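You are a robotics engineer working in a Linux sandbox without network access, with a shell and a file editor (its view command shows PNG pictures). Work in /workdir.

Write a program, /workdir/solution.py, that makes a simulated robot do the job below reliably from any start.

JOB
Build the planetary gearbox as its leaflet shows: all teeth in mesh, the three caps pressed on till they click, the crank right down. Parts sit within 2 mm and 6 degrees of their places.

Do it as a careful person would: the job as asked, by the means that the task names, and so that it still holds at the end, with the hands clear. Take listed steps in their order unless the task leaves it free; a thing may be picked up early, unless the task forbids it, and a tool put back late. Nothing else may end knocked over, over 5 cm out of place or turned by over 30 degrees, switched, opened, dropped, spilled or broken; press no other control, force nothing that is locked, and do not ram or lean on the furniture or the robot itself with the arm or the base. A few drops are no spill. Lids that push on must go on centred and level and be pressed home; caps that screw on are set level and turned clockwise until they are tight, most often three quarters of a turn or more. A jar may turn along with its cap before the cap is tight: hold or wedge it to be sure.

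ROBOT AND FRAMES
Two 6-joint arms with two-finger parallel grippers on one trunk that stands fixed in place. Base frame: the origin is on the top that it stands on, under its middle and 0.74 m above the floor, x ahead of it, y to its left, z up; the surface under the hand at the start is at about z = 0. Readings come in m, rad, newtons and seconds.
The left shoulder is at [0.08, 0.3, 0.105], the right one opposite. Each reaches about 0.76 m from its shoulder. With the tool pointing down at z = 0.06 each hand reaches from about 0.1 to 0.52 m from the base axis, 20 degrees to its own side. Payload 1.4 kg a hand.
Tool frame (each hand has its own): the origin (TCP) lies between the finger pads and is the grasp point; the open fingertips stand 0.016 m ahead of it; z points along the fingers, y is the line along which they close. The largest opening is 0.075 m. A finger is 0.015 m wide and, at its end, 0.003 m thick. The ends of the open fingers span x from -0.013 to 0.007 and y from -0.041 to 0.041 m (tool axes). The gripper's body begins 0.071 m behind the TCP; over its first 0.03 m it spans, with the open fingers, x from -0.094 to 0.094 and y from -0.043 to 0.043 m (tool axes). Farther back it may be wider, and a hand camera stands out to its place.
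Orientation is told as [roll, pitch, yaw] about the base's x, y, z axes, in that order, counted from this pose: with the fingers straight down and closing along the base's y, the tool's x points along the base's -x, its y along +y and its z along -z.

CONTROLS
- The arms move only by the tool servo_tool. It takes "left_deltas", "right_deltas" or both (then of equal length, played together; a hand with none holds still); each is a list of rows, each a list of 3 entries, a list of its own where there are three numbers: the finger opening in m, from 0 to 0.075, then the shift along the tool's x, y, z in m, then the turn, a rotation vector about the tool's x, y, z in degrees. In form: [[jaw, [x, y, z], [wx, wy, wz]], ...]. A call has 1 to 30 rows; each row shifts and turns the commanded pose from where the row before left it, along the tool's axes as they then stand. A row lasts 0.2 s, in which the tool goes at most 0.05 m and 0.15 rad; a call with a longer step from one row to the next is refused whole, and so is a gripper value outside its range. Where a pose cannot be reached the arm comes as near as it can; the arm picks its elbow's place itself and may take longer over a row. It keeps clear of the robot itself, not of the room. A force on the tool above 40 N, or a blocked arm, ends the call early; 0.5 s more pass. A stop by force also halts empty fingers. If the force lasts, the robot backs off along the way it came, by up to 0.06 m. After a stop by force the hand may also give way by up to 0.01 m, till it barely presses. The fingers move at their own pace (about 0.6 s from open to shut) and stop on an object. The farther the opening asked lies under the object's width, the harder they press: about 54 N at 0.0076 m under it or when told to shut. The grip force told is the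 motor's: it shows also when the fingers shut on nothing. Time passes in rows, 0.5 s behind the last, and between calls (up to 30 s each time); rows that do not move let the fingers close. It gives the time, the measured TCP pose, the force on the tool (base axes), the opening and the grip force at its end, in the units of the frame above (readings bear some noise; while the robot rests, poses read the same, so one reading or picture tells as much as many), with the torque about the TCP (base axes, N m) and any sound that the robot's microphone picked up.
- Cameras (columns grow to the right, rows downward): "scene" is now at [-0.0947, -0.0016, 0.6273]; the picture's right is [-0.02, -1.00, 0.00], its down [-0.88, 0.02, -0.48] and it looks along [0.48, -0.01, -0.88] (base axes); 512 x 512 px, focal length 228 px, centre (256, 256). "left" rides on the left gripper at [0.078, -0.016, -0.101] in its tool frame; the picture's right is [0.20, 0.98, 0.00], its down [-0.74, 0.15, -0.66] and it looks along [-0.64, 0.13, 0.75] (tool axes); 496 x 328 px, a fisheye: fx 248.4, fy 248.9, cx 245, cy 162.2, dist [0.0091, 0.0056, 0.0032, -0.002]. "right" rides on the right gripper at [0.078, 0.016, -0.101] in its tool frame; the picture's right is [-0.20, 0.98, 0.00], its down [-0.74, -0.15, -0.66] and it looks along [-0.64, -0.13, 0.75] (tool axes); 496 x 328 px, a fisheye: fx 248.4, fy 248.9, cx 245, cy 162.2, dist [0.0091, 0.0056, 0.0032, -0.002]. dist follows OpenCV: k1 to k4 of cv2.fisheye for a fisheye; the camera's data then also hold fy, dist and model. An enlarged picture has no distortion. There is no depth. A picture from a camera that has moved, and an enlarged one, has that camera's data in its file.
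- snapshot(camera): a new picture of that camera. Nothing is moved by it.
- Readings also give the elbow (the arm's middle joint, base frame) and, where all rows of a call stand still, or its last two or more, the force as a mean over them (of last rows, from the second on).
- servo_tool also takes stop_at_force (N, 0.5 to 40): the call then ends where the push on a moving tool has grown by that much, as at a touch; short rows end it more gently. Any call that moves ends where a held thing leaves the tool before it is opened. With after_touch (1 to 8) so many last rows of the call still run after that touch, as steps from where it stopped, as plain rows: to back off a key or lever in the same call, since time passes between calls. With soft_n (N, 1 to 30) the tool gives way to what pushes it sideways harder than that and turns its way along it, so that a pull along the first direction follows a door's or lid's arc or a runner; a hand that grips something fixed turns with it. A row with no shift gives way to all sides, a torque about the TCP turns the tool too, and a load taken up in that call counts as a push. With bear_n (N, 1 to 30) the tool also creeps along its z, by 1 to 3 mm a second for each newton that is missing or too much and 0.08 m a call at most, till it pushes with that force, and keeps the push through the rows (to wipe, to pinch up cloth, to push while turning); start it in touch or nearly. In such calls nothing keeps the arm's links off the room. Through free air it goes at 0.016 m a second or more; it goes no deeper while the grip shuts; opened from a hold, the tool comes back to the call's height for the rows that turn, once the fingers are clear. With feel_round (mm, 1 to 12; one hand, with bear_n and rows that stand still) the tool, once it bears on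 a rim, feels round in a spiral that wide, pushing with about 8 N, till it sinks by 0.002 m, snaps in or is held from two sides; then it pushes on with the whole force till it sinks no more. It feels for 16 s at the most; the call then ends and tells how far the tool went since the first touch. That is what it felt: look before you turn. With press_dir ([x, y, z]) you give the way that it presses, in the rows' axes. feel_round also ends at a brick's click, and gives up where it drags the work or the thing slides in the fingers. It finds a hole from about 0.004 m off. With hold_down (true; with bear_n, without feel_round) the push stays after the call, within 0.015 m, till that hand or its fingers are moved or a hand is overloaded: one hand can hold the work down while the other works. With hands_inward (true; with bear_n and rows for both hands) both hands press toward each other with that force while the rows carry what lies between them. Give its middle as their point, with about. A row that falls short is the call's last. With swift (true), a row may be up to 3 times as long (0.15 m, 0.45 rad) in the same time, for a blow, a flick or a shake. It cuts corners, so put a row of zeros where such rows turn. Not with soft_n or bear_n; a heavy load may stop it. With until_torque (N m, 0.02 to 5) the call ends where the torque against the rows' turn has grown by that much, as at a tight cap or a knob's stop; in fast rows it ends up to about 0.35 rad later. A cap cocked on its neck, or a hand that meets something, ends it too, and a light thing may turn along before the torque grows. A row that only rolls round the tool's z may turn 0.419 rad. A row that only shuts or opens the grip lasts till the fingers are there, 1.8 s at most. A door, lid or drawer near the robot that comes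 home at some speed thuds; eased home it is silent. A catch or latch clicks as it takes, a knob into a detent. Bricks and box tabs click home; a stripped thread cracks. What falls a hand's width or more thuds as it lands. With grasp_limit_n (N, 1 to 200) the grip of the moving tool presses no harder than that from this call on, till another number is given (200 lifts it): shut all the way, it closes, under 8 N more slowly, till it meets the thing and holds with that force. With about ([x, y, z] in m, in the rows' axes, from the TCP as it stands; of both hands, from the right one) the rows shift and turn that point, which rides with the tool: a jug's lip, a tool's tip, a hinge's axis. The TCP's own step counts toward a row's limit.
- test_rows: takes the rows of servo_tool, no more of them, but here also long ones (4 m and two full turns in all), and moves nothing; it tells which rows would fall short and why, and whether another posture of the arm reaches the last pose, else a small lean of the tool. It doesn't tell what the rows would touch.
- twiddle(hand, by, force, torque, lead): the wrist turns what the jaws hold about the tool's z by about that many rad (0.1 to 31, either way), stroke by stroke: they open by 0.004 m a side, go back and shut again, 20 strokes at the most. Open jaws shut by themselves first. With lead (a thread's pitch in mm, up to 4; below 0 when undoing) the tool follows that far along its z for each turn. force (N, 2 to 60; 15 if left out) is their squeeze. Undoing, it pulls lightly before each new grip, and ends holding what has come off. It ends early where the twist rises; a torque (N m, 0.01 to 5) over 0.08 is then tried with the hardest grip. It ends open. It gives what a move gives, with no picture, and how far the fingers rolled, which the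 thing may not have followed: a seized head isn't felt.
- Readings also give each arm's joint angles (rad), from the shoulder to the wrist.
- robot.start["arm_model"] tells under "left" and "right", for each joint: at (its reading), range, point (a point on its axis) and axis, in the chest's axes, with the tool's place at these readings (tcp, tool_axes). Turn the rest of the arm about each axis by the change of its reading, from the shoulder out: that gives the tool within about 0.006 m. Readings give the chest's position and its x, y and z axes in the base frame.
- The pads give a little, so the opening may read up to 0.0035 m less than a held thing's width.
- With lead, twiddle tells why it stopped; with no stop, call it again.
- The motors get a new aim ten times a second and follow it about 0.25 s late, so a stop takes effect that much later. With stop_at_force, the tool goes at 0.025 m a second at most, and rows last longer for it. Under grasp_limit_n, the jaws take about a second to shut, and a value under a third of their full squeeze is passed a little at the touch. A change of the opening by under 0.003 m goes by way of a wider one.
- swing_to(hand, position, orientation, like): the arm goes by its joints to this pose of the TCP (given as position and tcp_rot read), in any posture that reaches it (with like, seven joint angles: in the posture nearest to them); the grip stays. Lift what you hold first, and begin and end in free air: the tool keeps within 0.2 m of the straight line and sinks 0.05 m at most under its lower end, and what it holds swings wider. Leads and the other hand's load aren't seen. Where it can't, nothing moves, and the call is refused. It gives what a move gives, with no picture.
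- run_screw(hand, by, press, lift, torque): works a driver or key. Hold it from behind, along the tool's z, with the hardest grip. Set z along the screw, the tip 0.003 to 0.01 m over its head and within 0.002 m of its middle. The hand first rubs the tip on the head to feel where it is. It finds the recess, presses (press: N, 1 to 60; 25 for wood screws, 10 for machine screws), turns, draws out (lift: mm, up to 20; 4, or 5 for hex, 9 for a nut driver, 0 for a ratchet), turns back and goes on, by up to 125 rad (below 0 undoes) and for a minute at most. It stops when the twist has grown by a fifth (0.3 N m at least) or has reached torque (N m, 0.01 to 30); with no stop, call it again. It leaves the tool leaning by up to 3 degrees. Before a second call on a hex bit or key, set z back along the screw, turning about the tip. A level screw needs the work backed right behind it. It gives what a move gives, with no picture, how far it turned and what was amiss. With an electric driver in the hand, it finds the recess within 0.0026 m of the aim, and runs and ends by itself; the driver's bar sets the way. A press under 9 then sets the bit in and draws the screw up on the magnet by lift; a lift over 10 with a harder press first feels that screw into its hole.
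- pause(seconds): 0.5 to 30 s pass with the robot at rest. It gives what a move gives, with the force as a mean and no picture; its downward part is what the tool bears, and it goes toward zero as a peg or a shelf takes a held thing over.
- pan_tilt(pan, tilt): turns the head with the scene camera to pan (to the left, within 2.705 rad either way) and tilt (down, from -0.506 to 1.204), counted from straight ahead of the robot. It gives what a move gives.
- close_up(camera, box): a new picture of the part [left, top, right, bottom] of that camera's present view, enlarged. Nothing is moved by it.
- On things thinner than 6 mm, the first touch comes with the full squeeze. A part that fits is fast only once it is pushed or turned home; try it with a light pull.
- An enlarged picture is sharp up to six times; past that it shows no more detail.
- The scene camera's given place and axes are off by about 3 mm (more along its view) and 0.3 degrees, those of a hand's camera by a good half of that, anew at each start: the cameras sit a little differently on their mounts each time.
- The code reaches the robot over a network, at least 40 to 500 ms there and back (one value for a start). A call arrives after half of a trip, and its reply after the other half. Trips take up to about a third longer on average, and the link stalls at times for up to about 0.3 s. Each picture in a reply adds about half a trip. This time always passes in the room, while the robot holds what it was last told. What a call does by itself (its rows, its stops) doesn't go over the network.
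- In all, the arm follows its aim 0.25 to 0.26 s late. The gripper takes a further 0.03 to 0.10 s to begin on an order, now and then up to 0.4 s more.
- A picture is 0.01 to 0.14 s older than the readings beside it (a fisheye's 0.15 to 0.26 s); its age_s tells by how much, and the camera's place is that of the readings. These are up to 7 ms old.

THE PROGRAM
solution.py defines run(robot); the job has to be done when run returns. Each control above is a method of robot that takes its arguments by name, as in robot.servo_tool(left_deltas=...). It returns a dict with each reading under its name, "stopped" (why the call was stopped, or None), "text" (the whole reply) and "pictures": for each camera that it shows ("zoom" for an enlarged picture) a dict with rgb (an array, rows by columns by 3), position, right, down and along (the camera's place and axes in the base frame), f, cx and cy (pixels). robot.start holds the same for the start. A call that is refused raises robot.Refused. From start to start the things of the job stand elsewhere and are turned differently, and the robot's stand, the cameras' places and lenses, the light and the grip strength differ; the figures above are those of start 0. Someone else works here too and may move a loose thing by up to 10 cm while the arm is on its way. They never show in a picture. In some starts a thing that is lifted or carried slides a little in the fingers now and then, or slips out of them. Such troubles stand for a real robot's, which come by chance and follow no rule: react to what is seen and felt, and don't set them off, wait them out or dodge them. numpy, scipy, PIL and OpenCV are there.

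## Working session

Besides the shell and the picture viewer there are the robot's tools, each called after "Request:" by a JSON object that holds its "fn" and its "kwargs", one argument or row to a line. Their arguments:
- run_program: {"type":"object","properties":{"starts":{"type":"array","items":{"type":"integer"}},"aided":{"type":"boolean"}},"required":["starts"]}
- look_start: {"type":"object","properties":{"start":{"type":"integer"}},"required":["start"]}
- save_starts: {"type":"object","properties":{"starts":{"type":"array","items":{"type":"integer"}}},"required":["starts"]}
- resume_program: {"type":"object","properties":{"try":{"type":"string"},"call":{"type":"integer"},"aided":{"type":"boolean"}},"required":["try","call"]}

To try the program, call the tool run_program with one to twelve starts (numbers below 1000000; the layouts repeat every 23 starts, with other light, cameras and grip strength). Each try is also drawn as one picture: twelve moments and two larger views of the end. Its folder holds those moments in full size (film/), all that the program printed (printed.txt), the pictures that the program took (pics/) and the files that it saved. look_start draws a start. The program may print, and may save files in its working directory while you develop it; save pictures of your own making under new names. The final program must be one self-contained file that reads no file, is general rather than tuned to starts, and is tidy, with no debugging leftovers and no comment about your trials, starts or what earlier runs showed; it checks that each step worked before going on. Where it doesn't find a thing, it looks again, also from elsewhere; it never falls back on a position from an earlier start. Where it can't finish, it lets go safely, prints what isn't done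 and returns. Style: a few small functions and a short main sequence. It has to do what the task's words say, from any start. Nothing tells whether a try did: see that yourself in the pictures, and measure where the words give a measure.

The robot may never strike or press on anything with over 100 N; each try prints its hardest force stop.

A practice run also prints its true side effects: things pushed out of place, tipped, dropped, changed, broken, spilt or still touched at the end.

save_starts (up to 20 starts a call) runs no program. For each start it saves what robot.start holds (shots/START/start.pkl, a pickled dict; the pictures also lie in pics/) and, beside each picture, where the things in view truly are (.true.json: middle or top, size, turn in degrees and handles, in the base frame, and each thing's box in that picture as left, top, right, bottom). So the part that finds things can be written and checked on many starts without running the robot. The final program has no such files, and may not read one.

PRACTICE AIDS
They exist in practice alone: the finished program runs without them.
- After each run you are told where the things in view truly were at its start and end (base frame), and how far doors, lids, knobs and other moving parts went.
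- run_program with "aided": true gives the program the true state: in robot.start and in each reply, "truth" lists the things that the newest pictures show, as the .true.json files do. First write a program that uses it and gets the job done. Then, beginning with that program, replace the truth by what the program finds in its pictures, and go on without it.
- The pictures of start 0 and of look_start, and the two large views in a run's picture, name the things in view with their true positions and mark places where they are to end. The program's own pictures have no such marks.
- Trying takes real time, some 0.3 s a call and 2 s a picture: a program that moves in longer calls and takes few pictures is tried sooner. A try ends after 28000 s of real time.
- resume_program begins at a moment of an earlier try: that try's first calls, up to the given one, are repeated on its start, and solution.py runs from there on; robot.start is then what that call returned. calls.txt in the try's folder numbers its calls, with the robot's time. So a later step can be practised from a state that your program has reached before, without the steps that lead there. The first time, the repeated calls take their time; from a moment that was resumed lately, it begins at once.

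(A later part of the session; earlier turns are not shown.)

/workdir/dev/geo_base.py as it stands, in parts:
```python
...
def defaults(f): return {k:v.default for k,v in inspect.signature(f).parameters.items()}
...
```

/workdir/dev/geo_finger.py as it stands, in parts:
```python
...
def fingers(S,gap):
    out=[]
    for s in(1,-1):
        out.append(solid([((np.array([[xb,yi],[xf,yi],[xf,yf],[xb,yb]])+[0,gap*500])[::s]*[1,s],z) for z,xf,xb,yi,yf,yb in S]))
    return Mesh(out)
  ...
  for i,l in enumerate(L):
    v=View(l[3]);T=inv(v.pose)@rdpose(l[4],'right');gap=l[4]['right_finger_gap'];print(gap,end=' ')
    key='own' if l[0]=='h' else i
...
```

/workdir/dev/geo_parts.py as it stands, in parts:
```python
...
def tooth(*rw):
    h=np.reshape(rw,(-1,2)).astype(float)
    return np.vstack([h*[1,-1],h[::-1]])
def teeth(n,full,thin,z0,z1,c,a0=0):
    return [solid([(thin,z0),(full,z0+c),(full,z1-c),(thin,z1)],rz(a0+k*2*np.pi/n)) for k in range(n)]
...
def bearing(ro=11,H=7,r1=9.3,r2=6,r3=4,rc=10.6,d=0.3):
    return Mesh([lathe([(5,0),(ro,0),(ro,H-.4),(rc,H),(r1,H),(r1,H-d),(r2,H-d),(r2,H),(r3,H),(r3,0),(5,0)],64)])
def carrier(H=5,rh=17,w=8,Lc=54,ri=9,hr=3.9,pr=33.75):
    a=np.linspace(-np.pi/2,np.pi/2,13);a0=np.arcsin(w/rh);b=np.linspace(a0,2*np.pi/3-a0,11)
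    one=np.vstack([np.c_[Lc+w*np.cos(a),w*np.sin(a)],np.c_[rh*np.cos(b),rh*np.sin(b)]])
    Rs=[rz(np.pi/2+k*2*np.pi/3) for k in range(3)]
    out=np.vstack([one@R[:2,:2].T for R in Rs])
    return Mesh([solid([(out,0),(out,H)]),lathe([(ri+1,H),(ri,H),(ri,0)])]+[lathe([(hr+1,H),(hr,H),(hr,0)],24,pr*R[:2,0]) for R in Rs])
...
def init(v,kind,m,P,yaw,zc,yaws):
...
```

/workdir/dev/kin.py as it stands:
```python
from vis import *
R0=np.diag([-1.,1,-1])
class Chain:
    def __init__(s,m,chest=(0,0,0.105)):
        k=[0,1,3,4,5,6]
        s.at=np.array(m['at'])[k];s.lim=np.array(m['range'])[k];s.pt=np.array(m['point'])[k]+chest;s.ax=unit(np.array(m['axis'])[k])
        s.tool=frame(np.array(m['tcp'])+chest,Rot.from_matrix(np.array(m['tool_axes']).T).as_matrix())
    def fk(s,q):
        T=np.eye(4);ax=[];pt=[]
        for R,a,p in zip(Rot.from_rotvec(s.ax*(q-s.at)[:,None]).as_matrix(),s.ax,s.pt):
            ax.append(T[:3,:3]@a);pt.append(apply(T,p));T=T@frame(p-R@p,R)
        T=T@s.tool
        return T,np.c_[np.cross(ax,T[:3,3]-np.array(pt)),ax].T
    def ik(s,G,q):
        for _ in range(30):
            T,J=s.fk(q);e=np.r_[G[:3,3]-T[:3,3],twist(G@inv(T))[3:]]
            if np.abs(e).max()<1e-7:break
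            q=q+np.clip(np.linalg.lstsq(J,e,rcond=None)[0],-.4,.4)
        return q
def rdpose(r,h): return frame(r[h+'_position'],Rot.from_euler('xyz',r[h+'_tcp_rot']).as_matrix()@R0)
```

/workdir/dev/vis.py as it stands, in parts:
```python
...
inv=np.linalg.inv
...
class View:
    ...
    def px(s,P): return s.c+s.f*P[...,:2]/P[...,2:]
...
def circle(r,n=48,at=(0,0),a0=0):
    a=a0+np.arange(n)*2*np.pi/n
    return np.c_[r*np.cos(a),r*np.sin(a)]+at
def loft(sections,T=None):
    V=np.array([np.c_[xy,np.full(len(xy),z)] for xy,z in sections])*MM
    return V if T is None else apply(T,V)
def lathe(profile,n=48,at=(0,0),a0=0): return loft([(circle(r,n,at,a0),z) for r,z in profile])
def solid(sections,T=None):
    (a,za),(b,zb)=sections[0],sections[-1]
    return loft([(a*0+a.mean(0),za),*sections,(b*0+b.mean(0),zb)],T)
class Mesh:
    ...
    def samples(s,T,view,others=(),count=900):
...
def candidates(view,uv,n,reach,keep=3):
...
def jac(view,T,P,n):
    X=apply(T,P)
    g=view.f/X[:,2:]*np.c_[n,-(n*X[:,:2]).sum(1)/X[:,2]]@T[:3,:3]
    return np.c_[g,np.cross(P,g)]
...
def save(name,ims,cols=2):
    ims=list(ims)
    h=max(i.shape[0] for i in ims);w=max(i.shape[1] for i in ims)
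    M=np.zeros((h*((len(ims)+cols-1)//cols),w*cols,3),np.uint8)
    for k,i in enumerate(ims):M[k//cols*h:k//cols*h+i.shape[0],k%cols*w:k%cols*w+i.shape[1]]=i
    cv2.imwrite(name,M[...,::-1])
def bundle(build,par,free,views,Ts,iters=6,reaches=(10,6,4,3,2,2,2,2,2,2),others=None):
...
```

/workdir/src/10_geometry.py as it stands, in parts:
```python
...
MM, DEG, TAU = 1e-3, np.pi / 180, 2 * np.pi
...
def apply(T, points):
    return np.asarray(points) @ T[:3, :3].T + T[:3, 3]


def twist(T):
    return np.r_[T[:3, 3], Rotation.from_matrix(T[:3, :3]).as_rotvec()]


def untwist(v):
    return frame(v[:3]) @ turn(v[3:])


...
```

Request:
{"fn": "run_program", "kwargs": {
  "starts": [23,24,26,27,29,31,32,33],
  "aided": true
}}

```text
start 23: the program ran to its end; ended at 20 s after 17 calls; force stops 0; side effects: none; picture: runs/008_start23/film.png
truly, at the start (base frame, m): gearbox base middle [0.24, -0.063, 0.023], turned -105.0 degrees; red-sealed bearing middle [0.294, -0.247, 0.022], turned -79.0 degrees; ring gear middle [0.422, 0.123, 0.007], turned -81.0 degrees; planet gear middle [0.205, 0.071, 0.007], turned -161.0 degrees; planet gear middle [0.224, 0.162, 0.007], turned -74.0 degrees; planet gear middle [0.097, 0.141, 0.007], turned 34.0 degrees; sun gear middle [0.237, -0.236, 0.025], turned -102.0 degrees; three-armed carrier middle [0.43, -0.252, 0.022], turned -71.0 degrees; crank middle [0.431, -0.133, 0.017], turned 154.0 degrees; post cap middle [0.357, -0.024, 0.007], turned -100.0 degrees; post cap middle [0.472, 0.022, 0.007], turned 52.0 degrees; post cap middle [0.41, -0.001, 0.007], turned -124.0 degrees; thumb nut middle [0.33, 0.325, 0.015], turned -90.0 degrees; gearbox parts board middle [0.377, -0.265, 0.012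], turned -79.0 degrees; thumb nut middle [0.33, 0.385, 0.015], turned -90.0 degrees; reject tray middle [0.22, 0.335, 0.013], turned -90.0 degrees
truly, at the end (base frame, m): gearbox base middle [0.24, -0.063, 0.023], turned -105.0 degrees; red-sealed bearing middle [0.294, -0.247, 0.022], turned -79.0 degrees; ring gear middle [0.422, 0.123, 0.007], turned -81.0 degrees; planet gear middle [0.205, 0.071, 0.007], turned -161.0 degrees; planet gear middle [0.224, 0.162, 0.007], turned -74.0 degrees; planet gear middle [0.097, 0.141, 0.007], turned 34.0 degrees; sun gear middle [0.237, -0.236, 0.025], turned -102.0 degrees; three-armed carrier middle [0.43, -0.252, 0.022], turned -71.0 degrees; crank middle [0.431, -0.133, 0.017], turned 154.0 degrees; post cap middle [0.357, -0.024, 0.007], turned -100.0 degrees; post cap middle [0.472, 0.022, 0.007], turned 52.0 degrees; post cap middle [0.41, -0.001, 0.007], turned -124.0 degrees; burnt hotend middle [0.232, 0.652, 0.024], turned -90.0 degrees; cooling fan middle [0.345, 0.585, 0.005], turned -90.0 degrees; slatted cowl middle [0.36, 0.485, 0.01], turned -90.0 degrees; black-sealed bearing middle [0.005, -0.553, 0.022], turned -90.0 degrees

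start 24: the program ran to its end; ended at 21 s after 19 calls; force stops 0; side effects: none; picture: runs/008_start24/film.png
truly, at the start (base frame, m): gearbox base middle [0.163, 0.026, 0.023], turned -141.0 degrees; red-sealed bearing middle [0.241, -0.19, 0.022], turned -70.0 degrees; ring gear middle [0.389, 0.295, 0.007], turned 170.0 degrees; planet gear middle [0.306, 0.146, 0.007], turned -101.0 degrees; planet gear middle [0.135, 0.204, 0.007], turned -135.0 degrees; planet gear middle [0.25, 0.326, 0.007], turned 32.0 degrees; sun gear middle [0.153, -0.187, 0.027], turned 149.0 degrees; three-armed carrier middle [0.377, -0.176, 0.022], turned -62.0 degrees; crank middle [0.313, 0.032, 0.017], turned -44.0 degrees; post cap middle [0.442, 0.165, 0.007], turned -170.0 degrees; post cap middle [0.457, -0.016, 0.007], turned 87.0 degrees; post cap middle [0.413, -0.043, 0.007], turned -125.0 degrees; gearbox parts board middle [0.326, -0.196, 0.012], turned -70.0 degrees; thumb nut middle [0.33, 0.425, 0.015], turned -90.0 degrees; thumb nut middle [0.33, 0.485, 0.015], turned -90.0 degrees; reject tray middle [0.22, 0.435, 0.013], turned -90.0 degrees
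truly, at the end (base frame, m): gearbox base middle [0.163, 0.026, 0.023], turned -141.0 degrees; red-sealed bearing middle [0.241, -0.19, 0.022], turned -70.0 degrees; ring gear middle [0.389, 0.295, 0.007], turned 170.0 degrees; planet gear middle [0.306, 0.146, 0.007], turned -101.0 degrees; planet gear middle [0.135, 0.204, 0.007], turned -135.0 degrees; planet gear middle [0.25, 0.326, 0.007], turned 32.0 degrees; sun gear middle [0.153, -0.187, 0.027], turned 149.0 degrees; three-armed carrier middle [0.377, -0.176, 0.022], turned -62.0 degrees; crank middle [0.313, 0.032, 0.017], turned -44.0 degrees; post cap middle [0.442, 0.165, 0.007], turned -170.0 degrees; post cap middle [0.457, -0.016, 0.007], turned 87.0 degrees; slatted cowl middle [0.36, 0.585, 0.01], turned -90.0 degrees; thumb nut middle [0.33, 0.485, 0.015], turned -90.0 degrees; cooling fan middle [0.345, 0.685, 0.005], turned -90.0 degrees; reject tray middle [0.22, 0.435, 0.013], turned -90.0 degrees; black-sealed bearing middle [0.005, -0.517, 0.022], turned -90.0 degrees

start 26: the program ran to its end; ended at 22 s after 18 calls; force stops 0; side effects: none; picture: runs/008_start26/film.png
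truly, at the start (base frame, m): gearbox base middle [0.29, -0.26, 0.023], turned -90.0 degrees; ring gear middle [0.396, -0.059, 0.007], turned -80.0 degrees; planet gear middle [0.176, -0.144, 0.007], turned -31.0 degrees; planet gear middle [0.273, -0.074, 0.007], turned -45.0 degrees; planet gear middle [0.125, -0.068, 0.007], turned -149.0 degrees; sun gear middle [0.184, -0.553, 0.014], turned -35.0 degrees; three-armed carrier middle [0.292, -0.428, 0.022], turned -87.0 degrees; crank middle [0.436, -0.368, 0.017], turned -74.0 degrees; post cap middle [0.466, -0.288, 0.007], turned 3.0 degrees; post cap middle [0.427, -0.202, 0.007], turned -18.0 degrees; post cap middle [0.421, -0.289, 0.007], turned -94.0 degrees; slatted cowl middle [0.36, 0.285, 0.01], turned -90.0 degrees; cooling fan middle [0.345, 0.385, 0.005], turned -90.0 degrees; printhead leaflet middle [0.559, 0.31, 0.133], turned -90.0 degrees; thumb nut middle [0.33, 0.185, 0.015], turned -90.0 degrees; thumb nut middle [0.33, 0.125, 0.015], turned -90.0 degrees
truly, at the end (base frame, m): gearbox base middle [0.29, -0.26, 0.023], turned -90.0 degrees; ring gear middle [0.396, -0.059, 0.007], turned -80.0 degrees; planet gear middle [0.176, -0.144, 0.007], turned -31.0 degrees; planet gear middle [0.273, -0.074, 0.007], turned -45.0 degrees; planet gear middle [0.125, -0.068, 0.007], turned -149.0 degrees; sun gear middle [0.184, -0.553, 0.014], turned -35.0 degrees; three-armed carrier middle [0.292, -0.428, 0.022], turned -87.0 degrees; crank middle [0.436, -0.368, 0.017], turned -74.0 degrees; new hotend middle [0.232, 0.508, 0.024], turned -90.0 degrees; hotend rest middle [0.225, 0.48, 0.012], turned -90.0 degrees; burnt hotend middle [0.232, 0.452, 0.024], turned -90.0 degrees; hotend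 clamp middle [0.34, 0.47, 0.007], turned -90.0 degrees; cooling fan middle [0.345, 0.385, 0.005], turned -90.0 degrees; black-sealed bearing middle [0.005, -0.753, 0.022], turned -90.0 degrees; black-sealed bearing middle [0.06, -0.753, 0.022], turned -90.0 degrees; slatted cowl middle [0.36, 0.285, 0.01], turned -90.0 degrees

start 27: the program ran to its end; ended at 17 s after 20 calls; force stops 0; side effects: none; picture: runs/008_start27/film.png
truly, at the start (base frame, m): gearbox base middle [0.264, -0.268, 0.023], turned -87.0 degrees; red-sealed bearing middle [0.235, -0.455, 0.022], turned -82.0 degrees; ring gear middle [0.34, -0.034, 0.007], turned 91.0 degrees; planet gear middle [0.129, -0.208, 0.007], turned 77.0 degrees; planet gear middle [0.234, -0.092, 0.007], turned 108.0 degrees; planet gear middle [0.177, 0.014, 0.007], turned -173.0 degrees; sun gear middle [0.297, -0.606, 0.014], turned 10.0 degrees; three-armed carrier middle [0.371, -0.469, 0.022], turned -74.0 degrees; crank middle [0.431, -0.364, 0.017], turned -10.0 degrees; post cap middle [0.439, -0.297, 0.007], turned -28.0 degrees; post cap middle [0.449, -0.193, 0.007], turned -112.0 degrees; post cap middle [0.424, -0.129, 0.007], turned 159.0 degrees; slatted cowl middle [0.36, 0.285, 0.01], turned -90.0 degrees; cooling fan middle [0.345, 0.385, 0.005], turned -90.0 degrees; printhead leaflet middle [0.559, 0.31, 0.133], turned -90.0 degrees; thumb nut middle [0.33, 0.185, 0.015], turned -90.0 degrees
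truly, at the end (base frame, m): gearbox base middle [0.264, -0.268, 0.023], turned -87.0 degrees; red-sealed bearing middle [0.235, -0.455, 0.022], turned -82.0 degrees; ring gear middle [0.34, -0.034, 0.007], turned 91.0 degrees; planet gear middle [0.129, -0.208, 0.007], turned 77.0 degrees; planet gear middle [0.234, -0.092, 0.007], turned 108.0 degrees; planet gear middle [0.177, 0.014, 0.007], turned -173.0 degrees; sun gear middle [0.297, -0.606, 0.014], turned 10.0 degrees; three-armed carrier middle [0.371, -0.469, 0.022], turned -74.0 degrees; crank middle [0.431, -0.364, 0.017], turned -10.0 degrees; new hotend middle [0.232, 0.508, 0.024], turned -90.0 degrees; burnt hotend middle [0.232, 0.452, 0.024], turned -90.0 degrees; hotend rest middle [0.225, 0.48, 0.012], turned -90.0 degrees; hotend clamp middle [0.34, 0.47, 0.007], turned -90.0 degrees; cooling fan middle [0.345, 0.385, 0.005], turned -90.0 degrees; black-sealed bearing middle [0.005, -0.753, 0.022], turned -90.0 degrees; slatted cowl middle [0.36, 0.285, 0.01], turned -90.0 degrees

start 29: the program ran to its end; ended at 18 s after 20 calls; force stops 0; side effects: none; picture: runs/008_start29/film.png
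truly, at the start (base frame, m): gearbox base middle [0.303, -0.224, 0.023], turned -84.0 degrees; red-sealed bearing middle [0.231, -0.427, 0.022], turned -85.0 degrees; ring gear middle [0.384, -0.032, 0.007], turned -84.0 degrees; planet gear middle [0.169, -0.211, 0.007], turned 107.0 degrees; planet gear middle [0.213, -0.056, 0.007], turned -18.0 degrees; planet gear middle [0.101, -0.091, 0.007], turned 9.0 degrees; sun gear middle [0.155, -0.485, 0.027], turned -27.0 degrees; three-armed carrier middle [0.366, -0.447, 0.022], turned -77.0 degrees; crank middle [0.471, -0.374, 0.017], turned -84.0 degrees; post cap middle [0.456, -0.125, 0.007], turned 172.0 degrees; post cap middle [0.423, -0.208, 0.007], turned 68.0 degrees; post cap middle [0.415, -0.157, 0.007], turned -86.0 degrees; slatted cowl middle [0.36, 0.285, 0.01], turned -90.0 degrees; cooling fan middle [0.345, 0.385, 0.005], turned -90.0 degrees; thumb nut middle [0.33, 0.185, 0.015], turned -90.0 degrees; printhead leaflet middle [0.559, 0.31, 0.133], turned -90.0 degrees
truly, at the end (base frame, m): gearbox base middle [0.303, -0.224, 0.023], turned -84.0 degrees; red-sealed bearing middle [0.231, -0.427, 0.022], turned -85.0 degrees; ring gear middle [0.384, -0.032, 0.007], turned -84.0 degrees; planet gear middle [0.169, -0.211, 0.007], turned 107.0 degrees; planet gear middle [0.213, -0.056, 0.007], turned -18.0 degrees; planet gear middle [0.101, -0.091, 0.007], turned 9.0 degrees; sun gear middle [0.155, -0.485, 0.027], turned -27.0 degrees; three-armed carrier middle [0.366, -0.447, 0.022], turned -77.0 degrees; crank middle [0.471, -0.374, 0.017], turned -84.0 degrees; new hotend middle [0.232, 0.508, 0.024], turned -90.0 degrees; hotend rest middle [0.225, 0.48, 0.012], turned -90.0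 degrees; burnt hotend middle [0.232, 0.452, 0.024], turned -90.0 degrees; hotend clamp middle [0.34, 0.47, 0.007], turned -90.0 degrees; cooling fan middle [0.345, 0.385, 0.005], turned -90.0 degrees; black-sealed bearing middle [0.005, -0.753, 0.022], turned -90.0 degrees; slatted cowl middle [0.36, 0.285, 0.01], turned -90.0 degrees

start 31: the program ran to its end; ended at 21 s after 20 calls; force stops 0; side effects: none; picture: runs/008_start31/film.png
truly, at the start (base frame, m): gearbox base middle [0.293, -0.231, 0.023], turned 0.0 degrees; red-sealed bearing middle [0.155, -0.449, 0.022], turned -94.0 degrees; ring gear middle [0.398, -0.06, 0.007], turned 28.0 degrees; planet gear middle [0.147, -0.167, 0.007], turned 97.0 degrees; planet gear middle [0.232, -0.098, 0.007], turned 106.0 degrees; planet gear middle [0.147, -0.036, 0.007], turned 63.0 degrees; sun gear middle [0.346, -0.356, 0.027], turned 153.0 degrees; three-armed carrier middle [0.286, -0.489, 0.022], turned -86.0 degrees; crank middle [0.445, -0.37, 0.017], turned -174.0 degrees; post cap middle [0.476, -0.314, 0.007], turned -28.0 degrees; post cap middle [0.451, -0.228, 0.007], turned -69.0 degrees; post cap middle [0.413, -0.295, 0.007], turned 41.0 degrees; slatted cowl middle [0.36, 0.285, 0.01], turned -90.0 degrees; cooling fan middle [0.345, 0.385, 0.005], turned -90.0 degrees; printhead leaflet middle [0.559, 0.31, 0.133], turned -90.0 degrees; thumb nut middle [0.33, 0.185, 0.015], turned -90.0 degrees
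truly, at the end (base frame, m): gearbox base middle [0.293, -0.231, 0.023], turned 0.0 degrees; red-sealed bearing middle [0.155, -0.449, 0.022], turned -94.0 degrees; ring gear middle [0.398, -0.06, 0.007], turned 28.0 degrees; planet gear middle [0.147, -0.167, 0.007], turned 97.0 degrees; planet gear middle [0.232, -0.098, 0.007], turned 106.0 degrees; planet gear middle [0.147, -0.036, 0.007], turned 63.0 degrees; sun gear middle [0.346, -0.356, 0.027], turned 153.0 degrees; three-armed carrier middle [0.286, -0.489, 0.022], turned -86.0 degrees; crank middle [0.445, -0.37, 0.017], turned -174.0 degrees; new hotend middle [0.232, 0.508, 0.024], turned -90.0 degrees; hotend rest middle [0.225, 0.48, 0.012], turned -90.0 degrees; burnt hotend middle [0.232, 0.452, 0.024], turned -90.0 degrees; hotend clamp middle [0.34, 0.47, 0.007], turned -90.0 degrees; cooling fan middle [0.345, 0.385, 0.005], turned -90.0 degrees; black-sealed bearing middle [0.005, -0.753, 0.022], turned -90.0 degrees; slatted cowl middle [0.36, 0.285, 0.01], turned -90.0 degrees

start 32: the program ran to its end; ended at 22 s after 19 calls; force stops 0; side effects: none; picture: runs/008_start32/film.png
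truly, at the start (base frame, m): gearbox base middle [0.146, -0.124, 0.023], turned -78.0 degrees; red-sealed bearing middle [0.166, -0.265, 0.022], turned -97.0 degrees; ring gear middle [0.33, 0.091, 0.007], turned -106.0 degrees; planet gear middle [0.19, 0.052, 0.007], turned -108.0 degrees; planet gear middle [0.21, 0.131, 0.007], turned -161.0 degrees; planet gear middle [0.022, 0.099, 0.007], turned 67.0 degrees; sun gear middle [0.24, -0.425, 0.027], turned -116.0 degrees; three-armed carrier middle [0.294, -0.312, 0.022], turned -89.0 degrees; crank middle [0.319, -0.176, 0.017], turned 177.0 degrees; post cap middle [0.262, -0.133, 0.007], turned -103.0 degrees; post cap middle [0.208, -0.013, 0.007], turned -103.0 degrees; post cap middle [0.375, -0.028, 0.007], turned -112.0 degrees; thumb nut middle [0.28, 0.275, 0.015], turned -90.0 degrees; thumb nut middle [0.28, 0.335, 0.015], turned -90.0 degrees; gearbox parts board middle [0.24, -0.308, 0.012], turned -97.0 degrees; slatted cowl middle [0.31, 0.435, 0.01], turned -90.0 degrees
truly, at the end (base frame, m): gearbox base middle [0.146, -0.124, 0.023], turned -78.0 degrees; red-sealed bearing middle [0.166, -0.265, 0.022], turned -97.0 degrees; ring gear middle [0.33, 0.091, 0.007], turned -106.0 degrees; planet gear middle [0.19, 0.052, 0.007], turned -108.0 degrees; planet gear middle [0.21, 0.131, 0.007], turned -161.0 degrees; planet gear middle [0.022, 0.099, 0.007], turned 67.0 degrees; sun gear middle [0.24, -0.425, 0.027], turned -116.0 degrees; three-armed carrier middle [0.294, -0.312, 0.022], turned -89.0 degrees; crank middle [0.319, -0.176, 0.017], turned 177.0 degrees; post cap middle [0.208, -0.013, 0.007], turned -103.0 degrees; post cap middle [0.375, -0.028, 0.007], turned -112.0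 degrees; hotend clamp middle [0.29, 0.62, 0.007], turned -90.0 degrees; cooling fan middle [0.295, 0.535, 0.005], turned -90.0 degrees; hotend rest middle [0.175, 0.63, 0.012], turned -90.0 degrees; black-sealed bearing middle [-0.045, -0.603, 0.022], turned -90.0 degrees; black-sealed bearing middle [-0.045, -0.667, 0.022], turned -90.0 degrees

start 33: the program ran to its end; ended at 17 s after 19 calls; force stops 0; side effects: none; picture: runs/008_start33/film.png
truly, at the start (base frame, m): gearbox base middle [0.232, 0.044, 0.023], turned -34.0 degrees; red-sealed bearing middle [0.224, -0.18, 0.022], turned -86.0 degrees; ring gear middle [0.357, 0.237, 0.007], turned -85.0 degrees; planet gear middle [0.166, 0.195, 0.007], turned 168.0 degrees; planet gear middle [0.23, 0.287, 0.007], turned -85.0 degrees; planet gear middle [0.365, 0.34, 0.007], turned 89.0 degrees; sun gear middle [0.256, -0.356, 0.014], turned 30.0 degrees; three-armed carrier middle [0.359, -0.204, 0.022], turned -78.0 degrees; crank middle [0.411, -0.055, 0.017], turned 38.0 degrees; post cap middle [0.464, 0.027, 0.007], turned 124.0 degrees; post cap middle [0.367, 0.023, 0.007], turned 151.0 degrees; post cap middle [0.39, 0.104, 0.007], turned -112.0 degrees; gearbox parts board middle [0.304, -0.209, 0.012], turned -86.0 degrees; thumb nut middle [0.33, 0.425, 0.015], turned -90.0 degrees; thumb nut middle [0.33, 0.485, 0.015], turned -90.0 degrees; reject tray middle [0.22, 0.435, 0.013], turned -90.0 degrees
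truly, at the end (base frame, m): gearbox base middle [0.232, 0.044, 0.023], turned -34.0 degrees; red-sealed bearing middle [0.224, -0.18, 0.022], turned -86.0 degrees; ring gear middle [0.357, 0.237, 0.007], turned -85.0 degrees; planet gear middle [0.166, 0.195, 0.007], turned 168.0 degrees; planet gear middle [0.23, 0.287, 0.007], turned -85.0 degrees; planet gear middle [0.365, 0.34, 0.007], turned 89.0 degrees; sun gear middle [0.256, -0.356, 0.014], turned 30.0 degrees; three-armed carrier middle [0.359, -0.204, 0.022], turned -78.0 degrees; crank middle [0.411, -0.055, 0.017], turned 38.0 degrees; post cap middle [0.464, 0.027, 0.007], turned 124.0 degrees; post cap middle [0.367, 0.023, 0.007], turned 151.0 degrees; post cap middle [0.39, 0.104, 0.007], turned -112.0 degrees; slatted cowl middle [0.36, 0.585, 0.01], turned -90.0 degrees; thumb nut middle [0.33, 0.485, 0.015], turned -90.0 degrees; cooling fan middle [0.345, 0.685, 0.005], turned -90.0 degrees; black-sealed bearing middle [0.005, -0.517, 0.022], turned -90.0 degrees
```

```bash
cd /workdir; python3 - <<'EOF'
import sys;sys.path.insert(0,'dev')
from vis import *
import pickle,glob
ims=[]
for f in sorted(glob.glob('runs/008_*/log.pkl')):
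    L=pickle.load(open(f,'rb'));M=np.zeros((2048,2048,3),np.uint8)
    for l in L:
        if l[0]=='tile':x,y=int(l[2][0]*4),int(l[2][1]*4);M[y:y+512,x:x+512]=l[3]['rgb']
    ims.append(cv2.resize(M[512:1536],None,fx=.37,fy=.37,interpolation=cv2.INTER_AREA))
    print(f,len(L)-4,{(t['name'],str(t['centre']),t['yaw'],str(t['size'])) for l in L for t in l[5] if 'leaflet' in t['name']})
save('tmp/a.png',ims)
EOF
```

```text
runs/008_start23/log.pkl 7 set()
runs/008_start24/log.pkl 9 set()
runs/008_start26/log.pkl 8 {('gearbox leaflet', '[0.606, -0.379, 0.133]', -86.0, '[0.42, 0.193, 0.265]')}
runs/008_start27/log.pkl 10 set()
runs/008_start29/log.pkl 10 set()
runs/008_start31/log.pkl 10 set()
runs/008_start32/log.pkl 9 set()
runs/008_start33/log.pkl 9 set()
```

View /workdir/tmp/a.png

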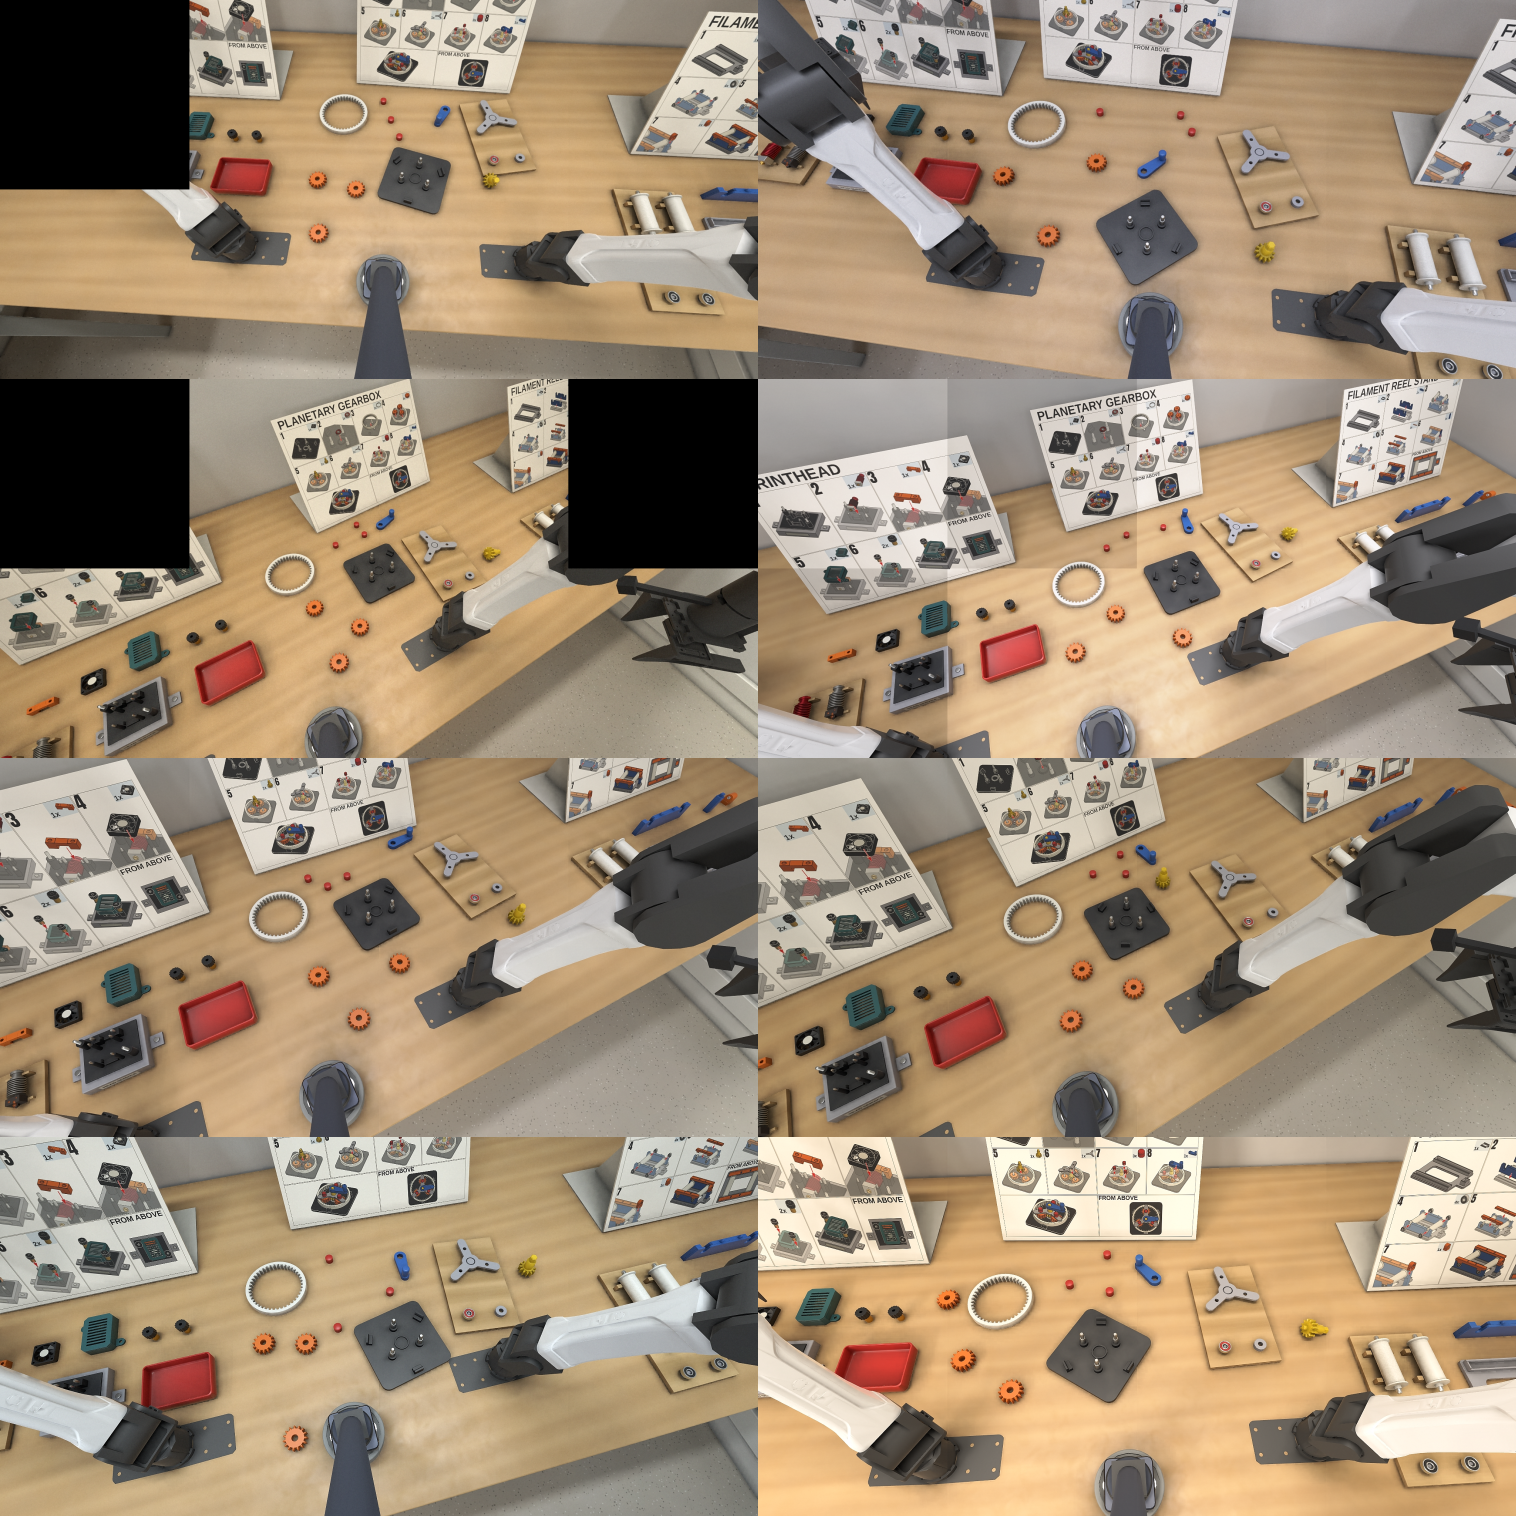

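```bash
cd /workdir; cat > dev/geo2.py <<'EOF'
import sys;sys.path.insert(0,'dev')
from geo_parts import *
from kin import rdpose
from geo_finger import fingers
import pickle,glob
def sun(z0=6.8,z1=20.8,ro=11.875,w0=1.83,r1=14.5,w1=1.98,r2=17.2,w2=0.55,t0=0.62,t1=0.52,r2t=15.95,t2=0.18,c=1.82,rs=8.5,zs=41.3,rsb=7.95,zsb=42.1,rh=6.93,zh=52,rhb=5.43,H=54,st=3.7):
    return Mesh([lathe([(0,0),(st-1,0),(st,1),(st,z0),(ro,z0),(ro,z1),(rs,z1),(rs,zs),(rsb,zsb),(0,zsb)],48),
      lathe([(rh+.2,zsb),(rh,zsb),(rh,zh),(rhb,H),(0,H)],6)]+teeth(12,tooth(11.6,w0,r1,w1,r2,w2),tooth(11.6,t0,14,t1,r2t,t2),z0,z1,c))
def crank(H=9.4,r0=13,r1=9,Lc=48,rh=7.5,rk0=6.5,rk=7.5,zk=30.5,rkb=5.5,top=32.8):
    s=np.arcsin((r0-r1)/Lc);a=np.linspace(-np.pi/2+s,np.pi/2-s,17);b=np.linspace(np.pi/2-s,3*np.pi/2+s,25)
    out=np.vstack([np.c_[Lc+r1*np.cos(a),r1*np.sin(a)],np.c_[r0*np.cos(b),r0*np.sin(b)]])
    return Mesh([solid([(out,0),(out,H)]),lathe([(rh+1,H),(rh,H),(rh,0)],6),lathe([(rk0,H),(rk,zk),(rk-.6,(zk+top)/2+.4),(rkb,top),(0,top)],32,(Lc,0))])
def carrier2(H=4.4,rh=18,w=9,Lc=52,ri=9.4,hr=3.85,pr=33.75):return carrier(H,rh,w,Lc,ri,hr,pr)
for kind,f,ids,P,yaw,yaws,fix in(('sun',sun,(13,15,17),(0.133,-0.161,0),-15,(-5,0,5),('H','ro','st')),('carrier',carrier2,(25,28),(0.373,-0.181,0.019),-83,(0,),('pr',)),('crank',crank,(31,33),(0.345,0.069,0),-119,(0,),('Lc',))):
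    views=[View(L[i][3]) for i in ids];m=f()
    Ts=[init(v,kind,m,P,yaw,0,yaws) for v in views]
    par=defaults(f);free=[k for k in par if k not in fix]
    par,Ts=bundle(f,par,free,views,Ts,10,reaches=(5,4,4,3,3,3,2,2,2,2))
v=View(L[19][3]);T=init(v,'bearing',bearing(),(0.241,-0.147,0.018),0,0,(0,))
par,Ts=bundle(bearing,defaults(bearing),['r1','r2','r3','d'],[v],[T],10)
for r in np.arange(3.8,11.9,0.2):
    u=v.px(apply(Ts[0],loft([(circle(r,200),7)])[0])).astype(np.float32)
    print('%.1f'%r,np.median(cv2.remap(v.img,u[None,:,0],u[None,:,1],cv2.INTER_LINEAR)[0],0).astype(int),end=' ')
print()
# fingers from the own cameras
obs=[];Ts={}
for f in sorted(glob.glob('runs/008_*/log.pkl')):
    for l in pickle.load(open(f,'rb'))[:4]:
        v=View(l[3]);key=(f,l[1]);Ts[key]=inv(v.pose)@rdpose(l[4],l[1]);obs.append((v,l[4][l[1]+'_finger_gap'],key))
S0=np.array([[-44,8,-52,2,22,12],[-8,7.5,-24,0.6,6.5,6.5],[14,7,-4.3,-0.1,2.8,2.8],[15.5,6.3,-3,-0.1,2.4,2.4],[16,5,-2,0.2,1.8,1.8]],float)
T0=dict(Ts);keys=list(Ts);S=S0.copy()
free=[(i,j) for i in range(5) for j in range(6) if (j>0 or i==1)]
for reach in(20,15,12,10,8,6,4,4,3,3,2,2):
    H=0;b=0;nf=len(free);rr=[]
    for v,gap,key in obs:
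        m=fingers(S,gap);T=Ts[key]
        P,n,rim=m.samples(T,v);e,t=m.last
        off,st=candidates(v,v.px(apply(T,P)),n,reach,1);r=off[:,0]
        w=rim*(P[:,2]>-0.035)*np.maximum(1-(r/reach)**2,0)**2*(st[:,0]>8)
        J=jac(v,T,P,n);A=np.zeros((len(P),nf+6*len(keys)));k=nf+6*keys.index(key);A[:,k:k+6]=J*[MM,MM,MM,.01,.01,.01]
        for j,f in enumerate(free):
            S2=S.copy();S2[f]+=1;d=fingers(S2,gap).V-m.V
            A[:,j]=((d[e[:,0]]*(1-t)+d[e[:,1]]*t)*J[:,:3]).sum(1)
        H=H+A.T*w@A;b=b+A.T@(w*r);rr.append(np.sqrt((w*r*r).sum()/w.sum()))
    pw=np.r_[np.full(nf,50.0*reach**2/4),np.concatenate([[0.3]*3+[3]*3 for k in keys])]
    x0=np.r_[[S0[f]-S[f] for f in free],np.concatenate([twist(inv(Ts[k])@T0[k])/[MM,MM,MM,.01,.01,.01] for k in keys])]
    x=np.linalg.solve(H+np.diag(pw),b+pw*x0)
    for j,f in enumerate(free):S[f]+=x[j]
    for i,k in enumerate(keys):Ts[k]=Ts[k]@untwist(x[nf+6*i:nf+6*i+6]*[MM,MM,MM,.01,.01,.01])
print(np.mean(rr));print(S);D=np.array([twist(inv(T0[k])@Ts[k])*1e3 for k in keys]);print(D.mean(0),D.std(0),abs(D).max(0));print([o[1] for o in obs[:12]])
print([np.round(inv(T0[k])[:3,3]*1e3,1) for k in keys[1::4]])
EOF
python3 dev/geo2.py
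```

```text
sun [(np.float64(0.84), -5), (np.float64(0.84), 0), (np.float64(0.83), 5)]
sun [(np.float64(0.85), -5), (np.float64(0.85), 0), (np.float64(0.85), 5)]
sun [(np.float64(0.38), -5), (np.float64(0.41), 0), (np.float64(0.38), 5)]
rms 0.26 inl 0.73 z0=6.79(0.12) z1=20.75(0.08) w0=1.76(0.02) r1=14.46(0.05) w1=2.01(0.02) r2=17.24(0.02) w2=0.54(0.01) t0=0.60(0.02) t1=0.58(0.02) r2t=15.97(0.03) t2=0.19(0.02) c=1.79(0.04) rs=9.04(0.01) zs=40.66(0.08) rsb=7.99(0.01) zsb=42.09(0.04) rh=6.94(0.01) zh=52.01(0.06) rhb=5.44(0.01)
carrier [(np.float64(0.94), 0)]
carrier [(np.float64(0.99), 0)]
rms 0.23 inl 0.97 H=4.43(0.02) rh=17.93(0.02) w=8.94(0.01) Lc=51.82(0.03) ri=9.44(0.02) hr=3.77(0.01)
crank [(np.float64(0.91), 0)]
crank [(np.float64(0.81), 0)]
rms 0.22 inl 0.94 H=9.38(0.02) r0=12.98(0.01) r1=9.03(0.02) rh=7.51(0.02) rk0=6.65(0.03) rk=7.94(0.02) zk=30.13(0.10) rkb=6.56(0.20) top=32.30(0.12)
bearing [(np.float64(0.87), 0)]
rms 0.33 inl 0.98 r1=9.62(0.01) r2=6.23(0.01) r3=4.20(0.01) d=-0.01(0.12)
3.8 [58 60 58] 4.0 [76 76 75] 4.2 [115 115 112] 4.4 [129 128 125] 4.6 [170 172 170] 4.8 [248 248 247] 5.0 [254 254 254] 5.2 [254 254 254] 5.4 [254 254 253] 5.6 [252 248 246] 5.8 [178 160 158] 6.0 [135 108 104] 6.2 [114  80  76] 6.4 [85 35 32] 6.6 [124  46  43] 6.8 [179  79  75] 7.0 [186  78  73] 7.2 [185  77  72] 7.4 [185  76  71] 7.6 [185  76  71] 7.8 [185  76  71] 8.0 [185  76  71] 8.2 [185  75  71] 8.4 [185  76  71] 8.6 [185  76  71] 8.8 [184  76  72] 9.0 [180  80  75] 9.2 [128  53  49] 9.4 [78 33 29] 9.6 [97 67 63] 9.8 [140 118 113] 10.0 [162 152 149] 10.2 [245 242 241] 10.4 [254 254 254] 10.6 [254 254 253] 10.8 [251 250 246] 11.0 [183 176 164] 11.2 [147 130 106] 11.4 [145 126  98] 11.6 [140 116  88] 11.8 [139 113  83] 
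0.37814600319493674
[[-44.     8.61 -53.65   2.66  21.24  12.  ]
 [ -9.68   7.97 -25.07   0.6    7.23   6.5 ]
 [ 14.     7.48  -4.61  -0.14   3.29   2.8 ]
 [ 15.5    7.46  -2.9    0.05   2.65   2.4 ]
 [ 16.     5.    -2.     0.26   1.8    1.8 ]]
[-1.98  0.52 -0.99  0.2  21.44  0.46] [2.25 1.52 1.58 2.81 2.68 2.17] [ 5.51  3.14  3.25  5.03 26.21  4.29]
[0.075, 0.0297, 0.075, 0.0302, 0.0751, 0.0303, 0.0751, 0.0303, 0.075, 0.0295, 0.075, 0.0295]
[array([  78.1,   16.7, -101.8]), array([  77.4,   15.7, -101.4]), array([  78.5,   15.4, -101.9]), array([  77.8,   15.3, -101.4])]
```

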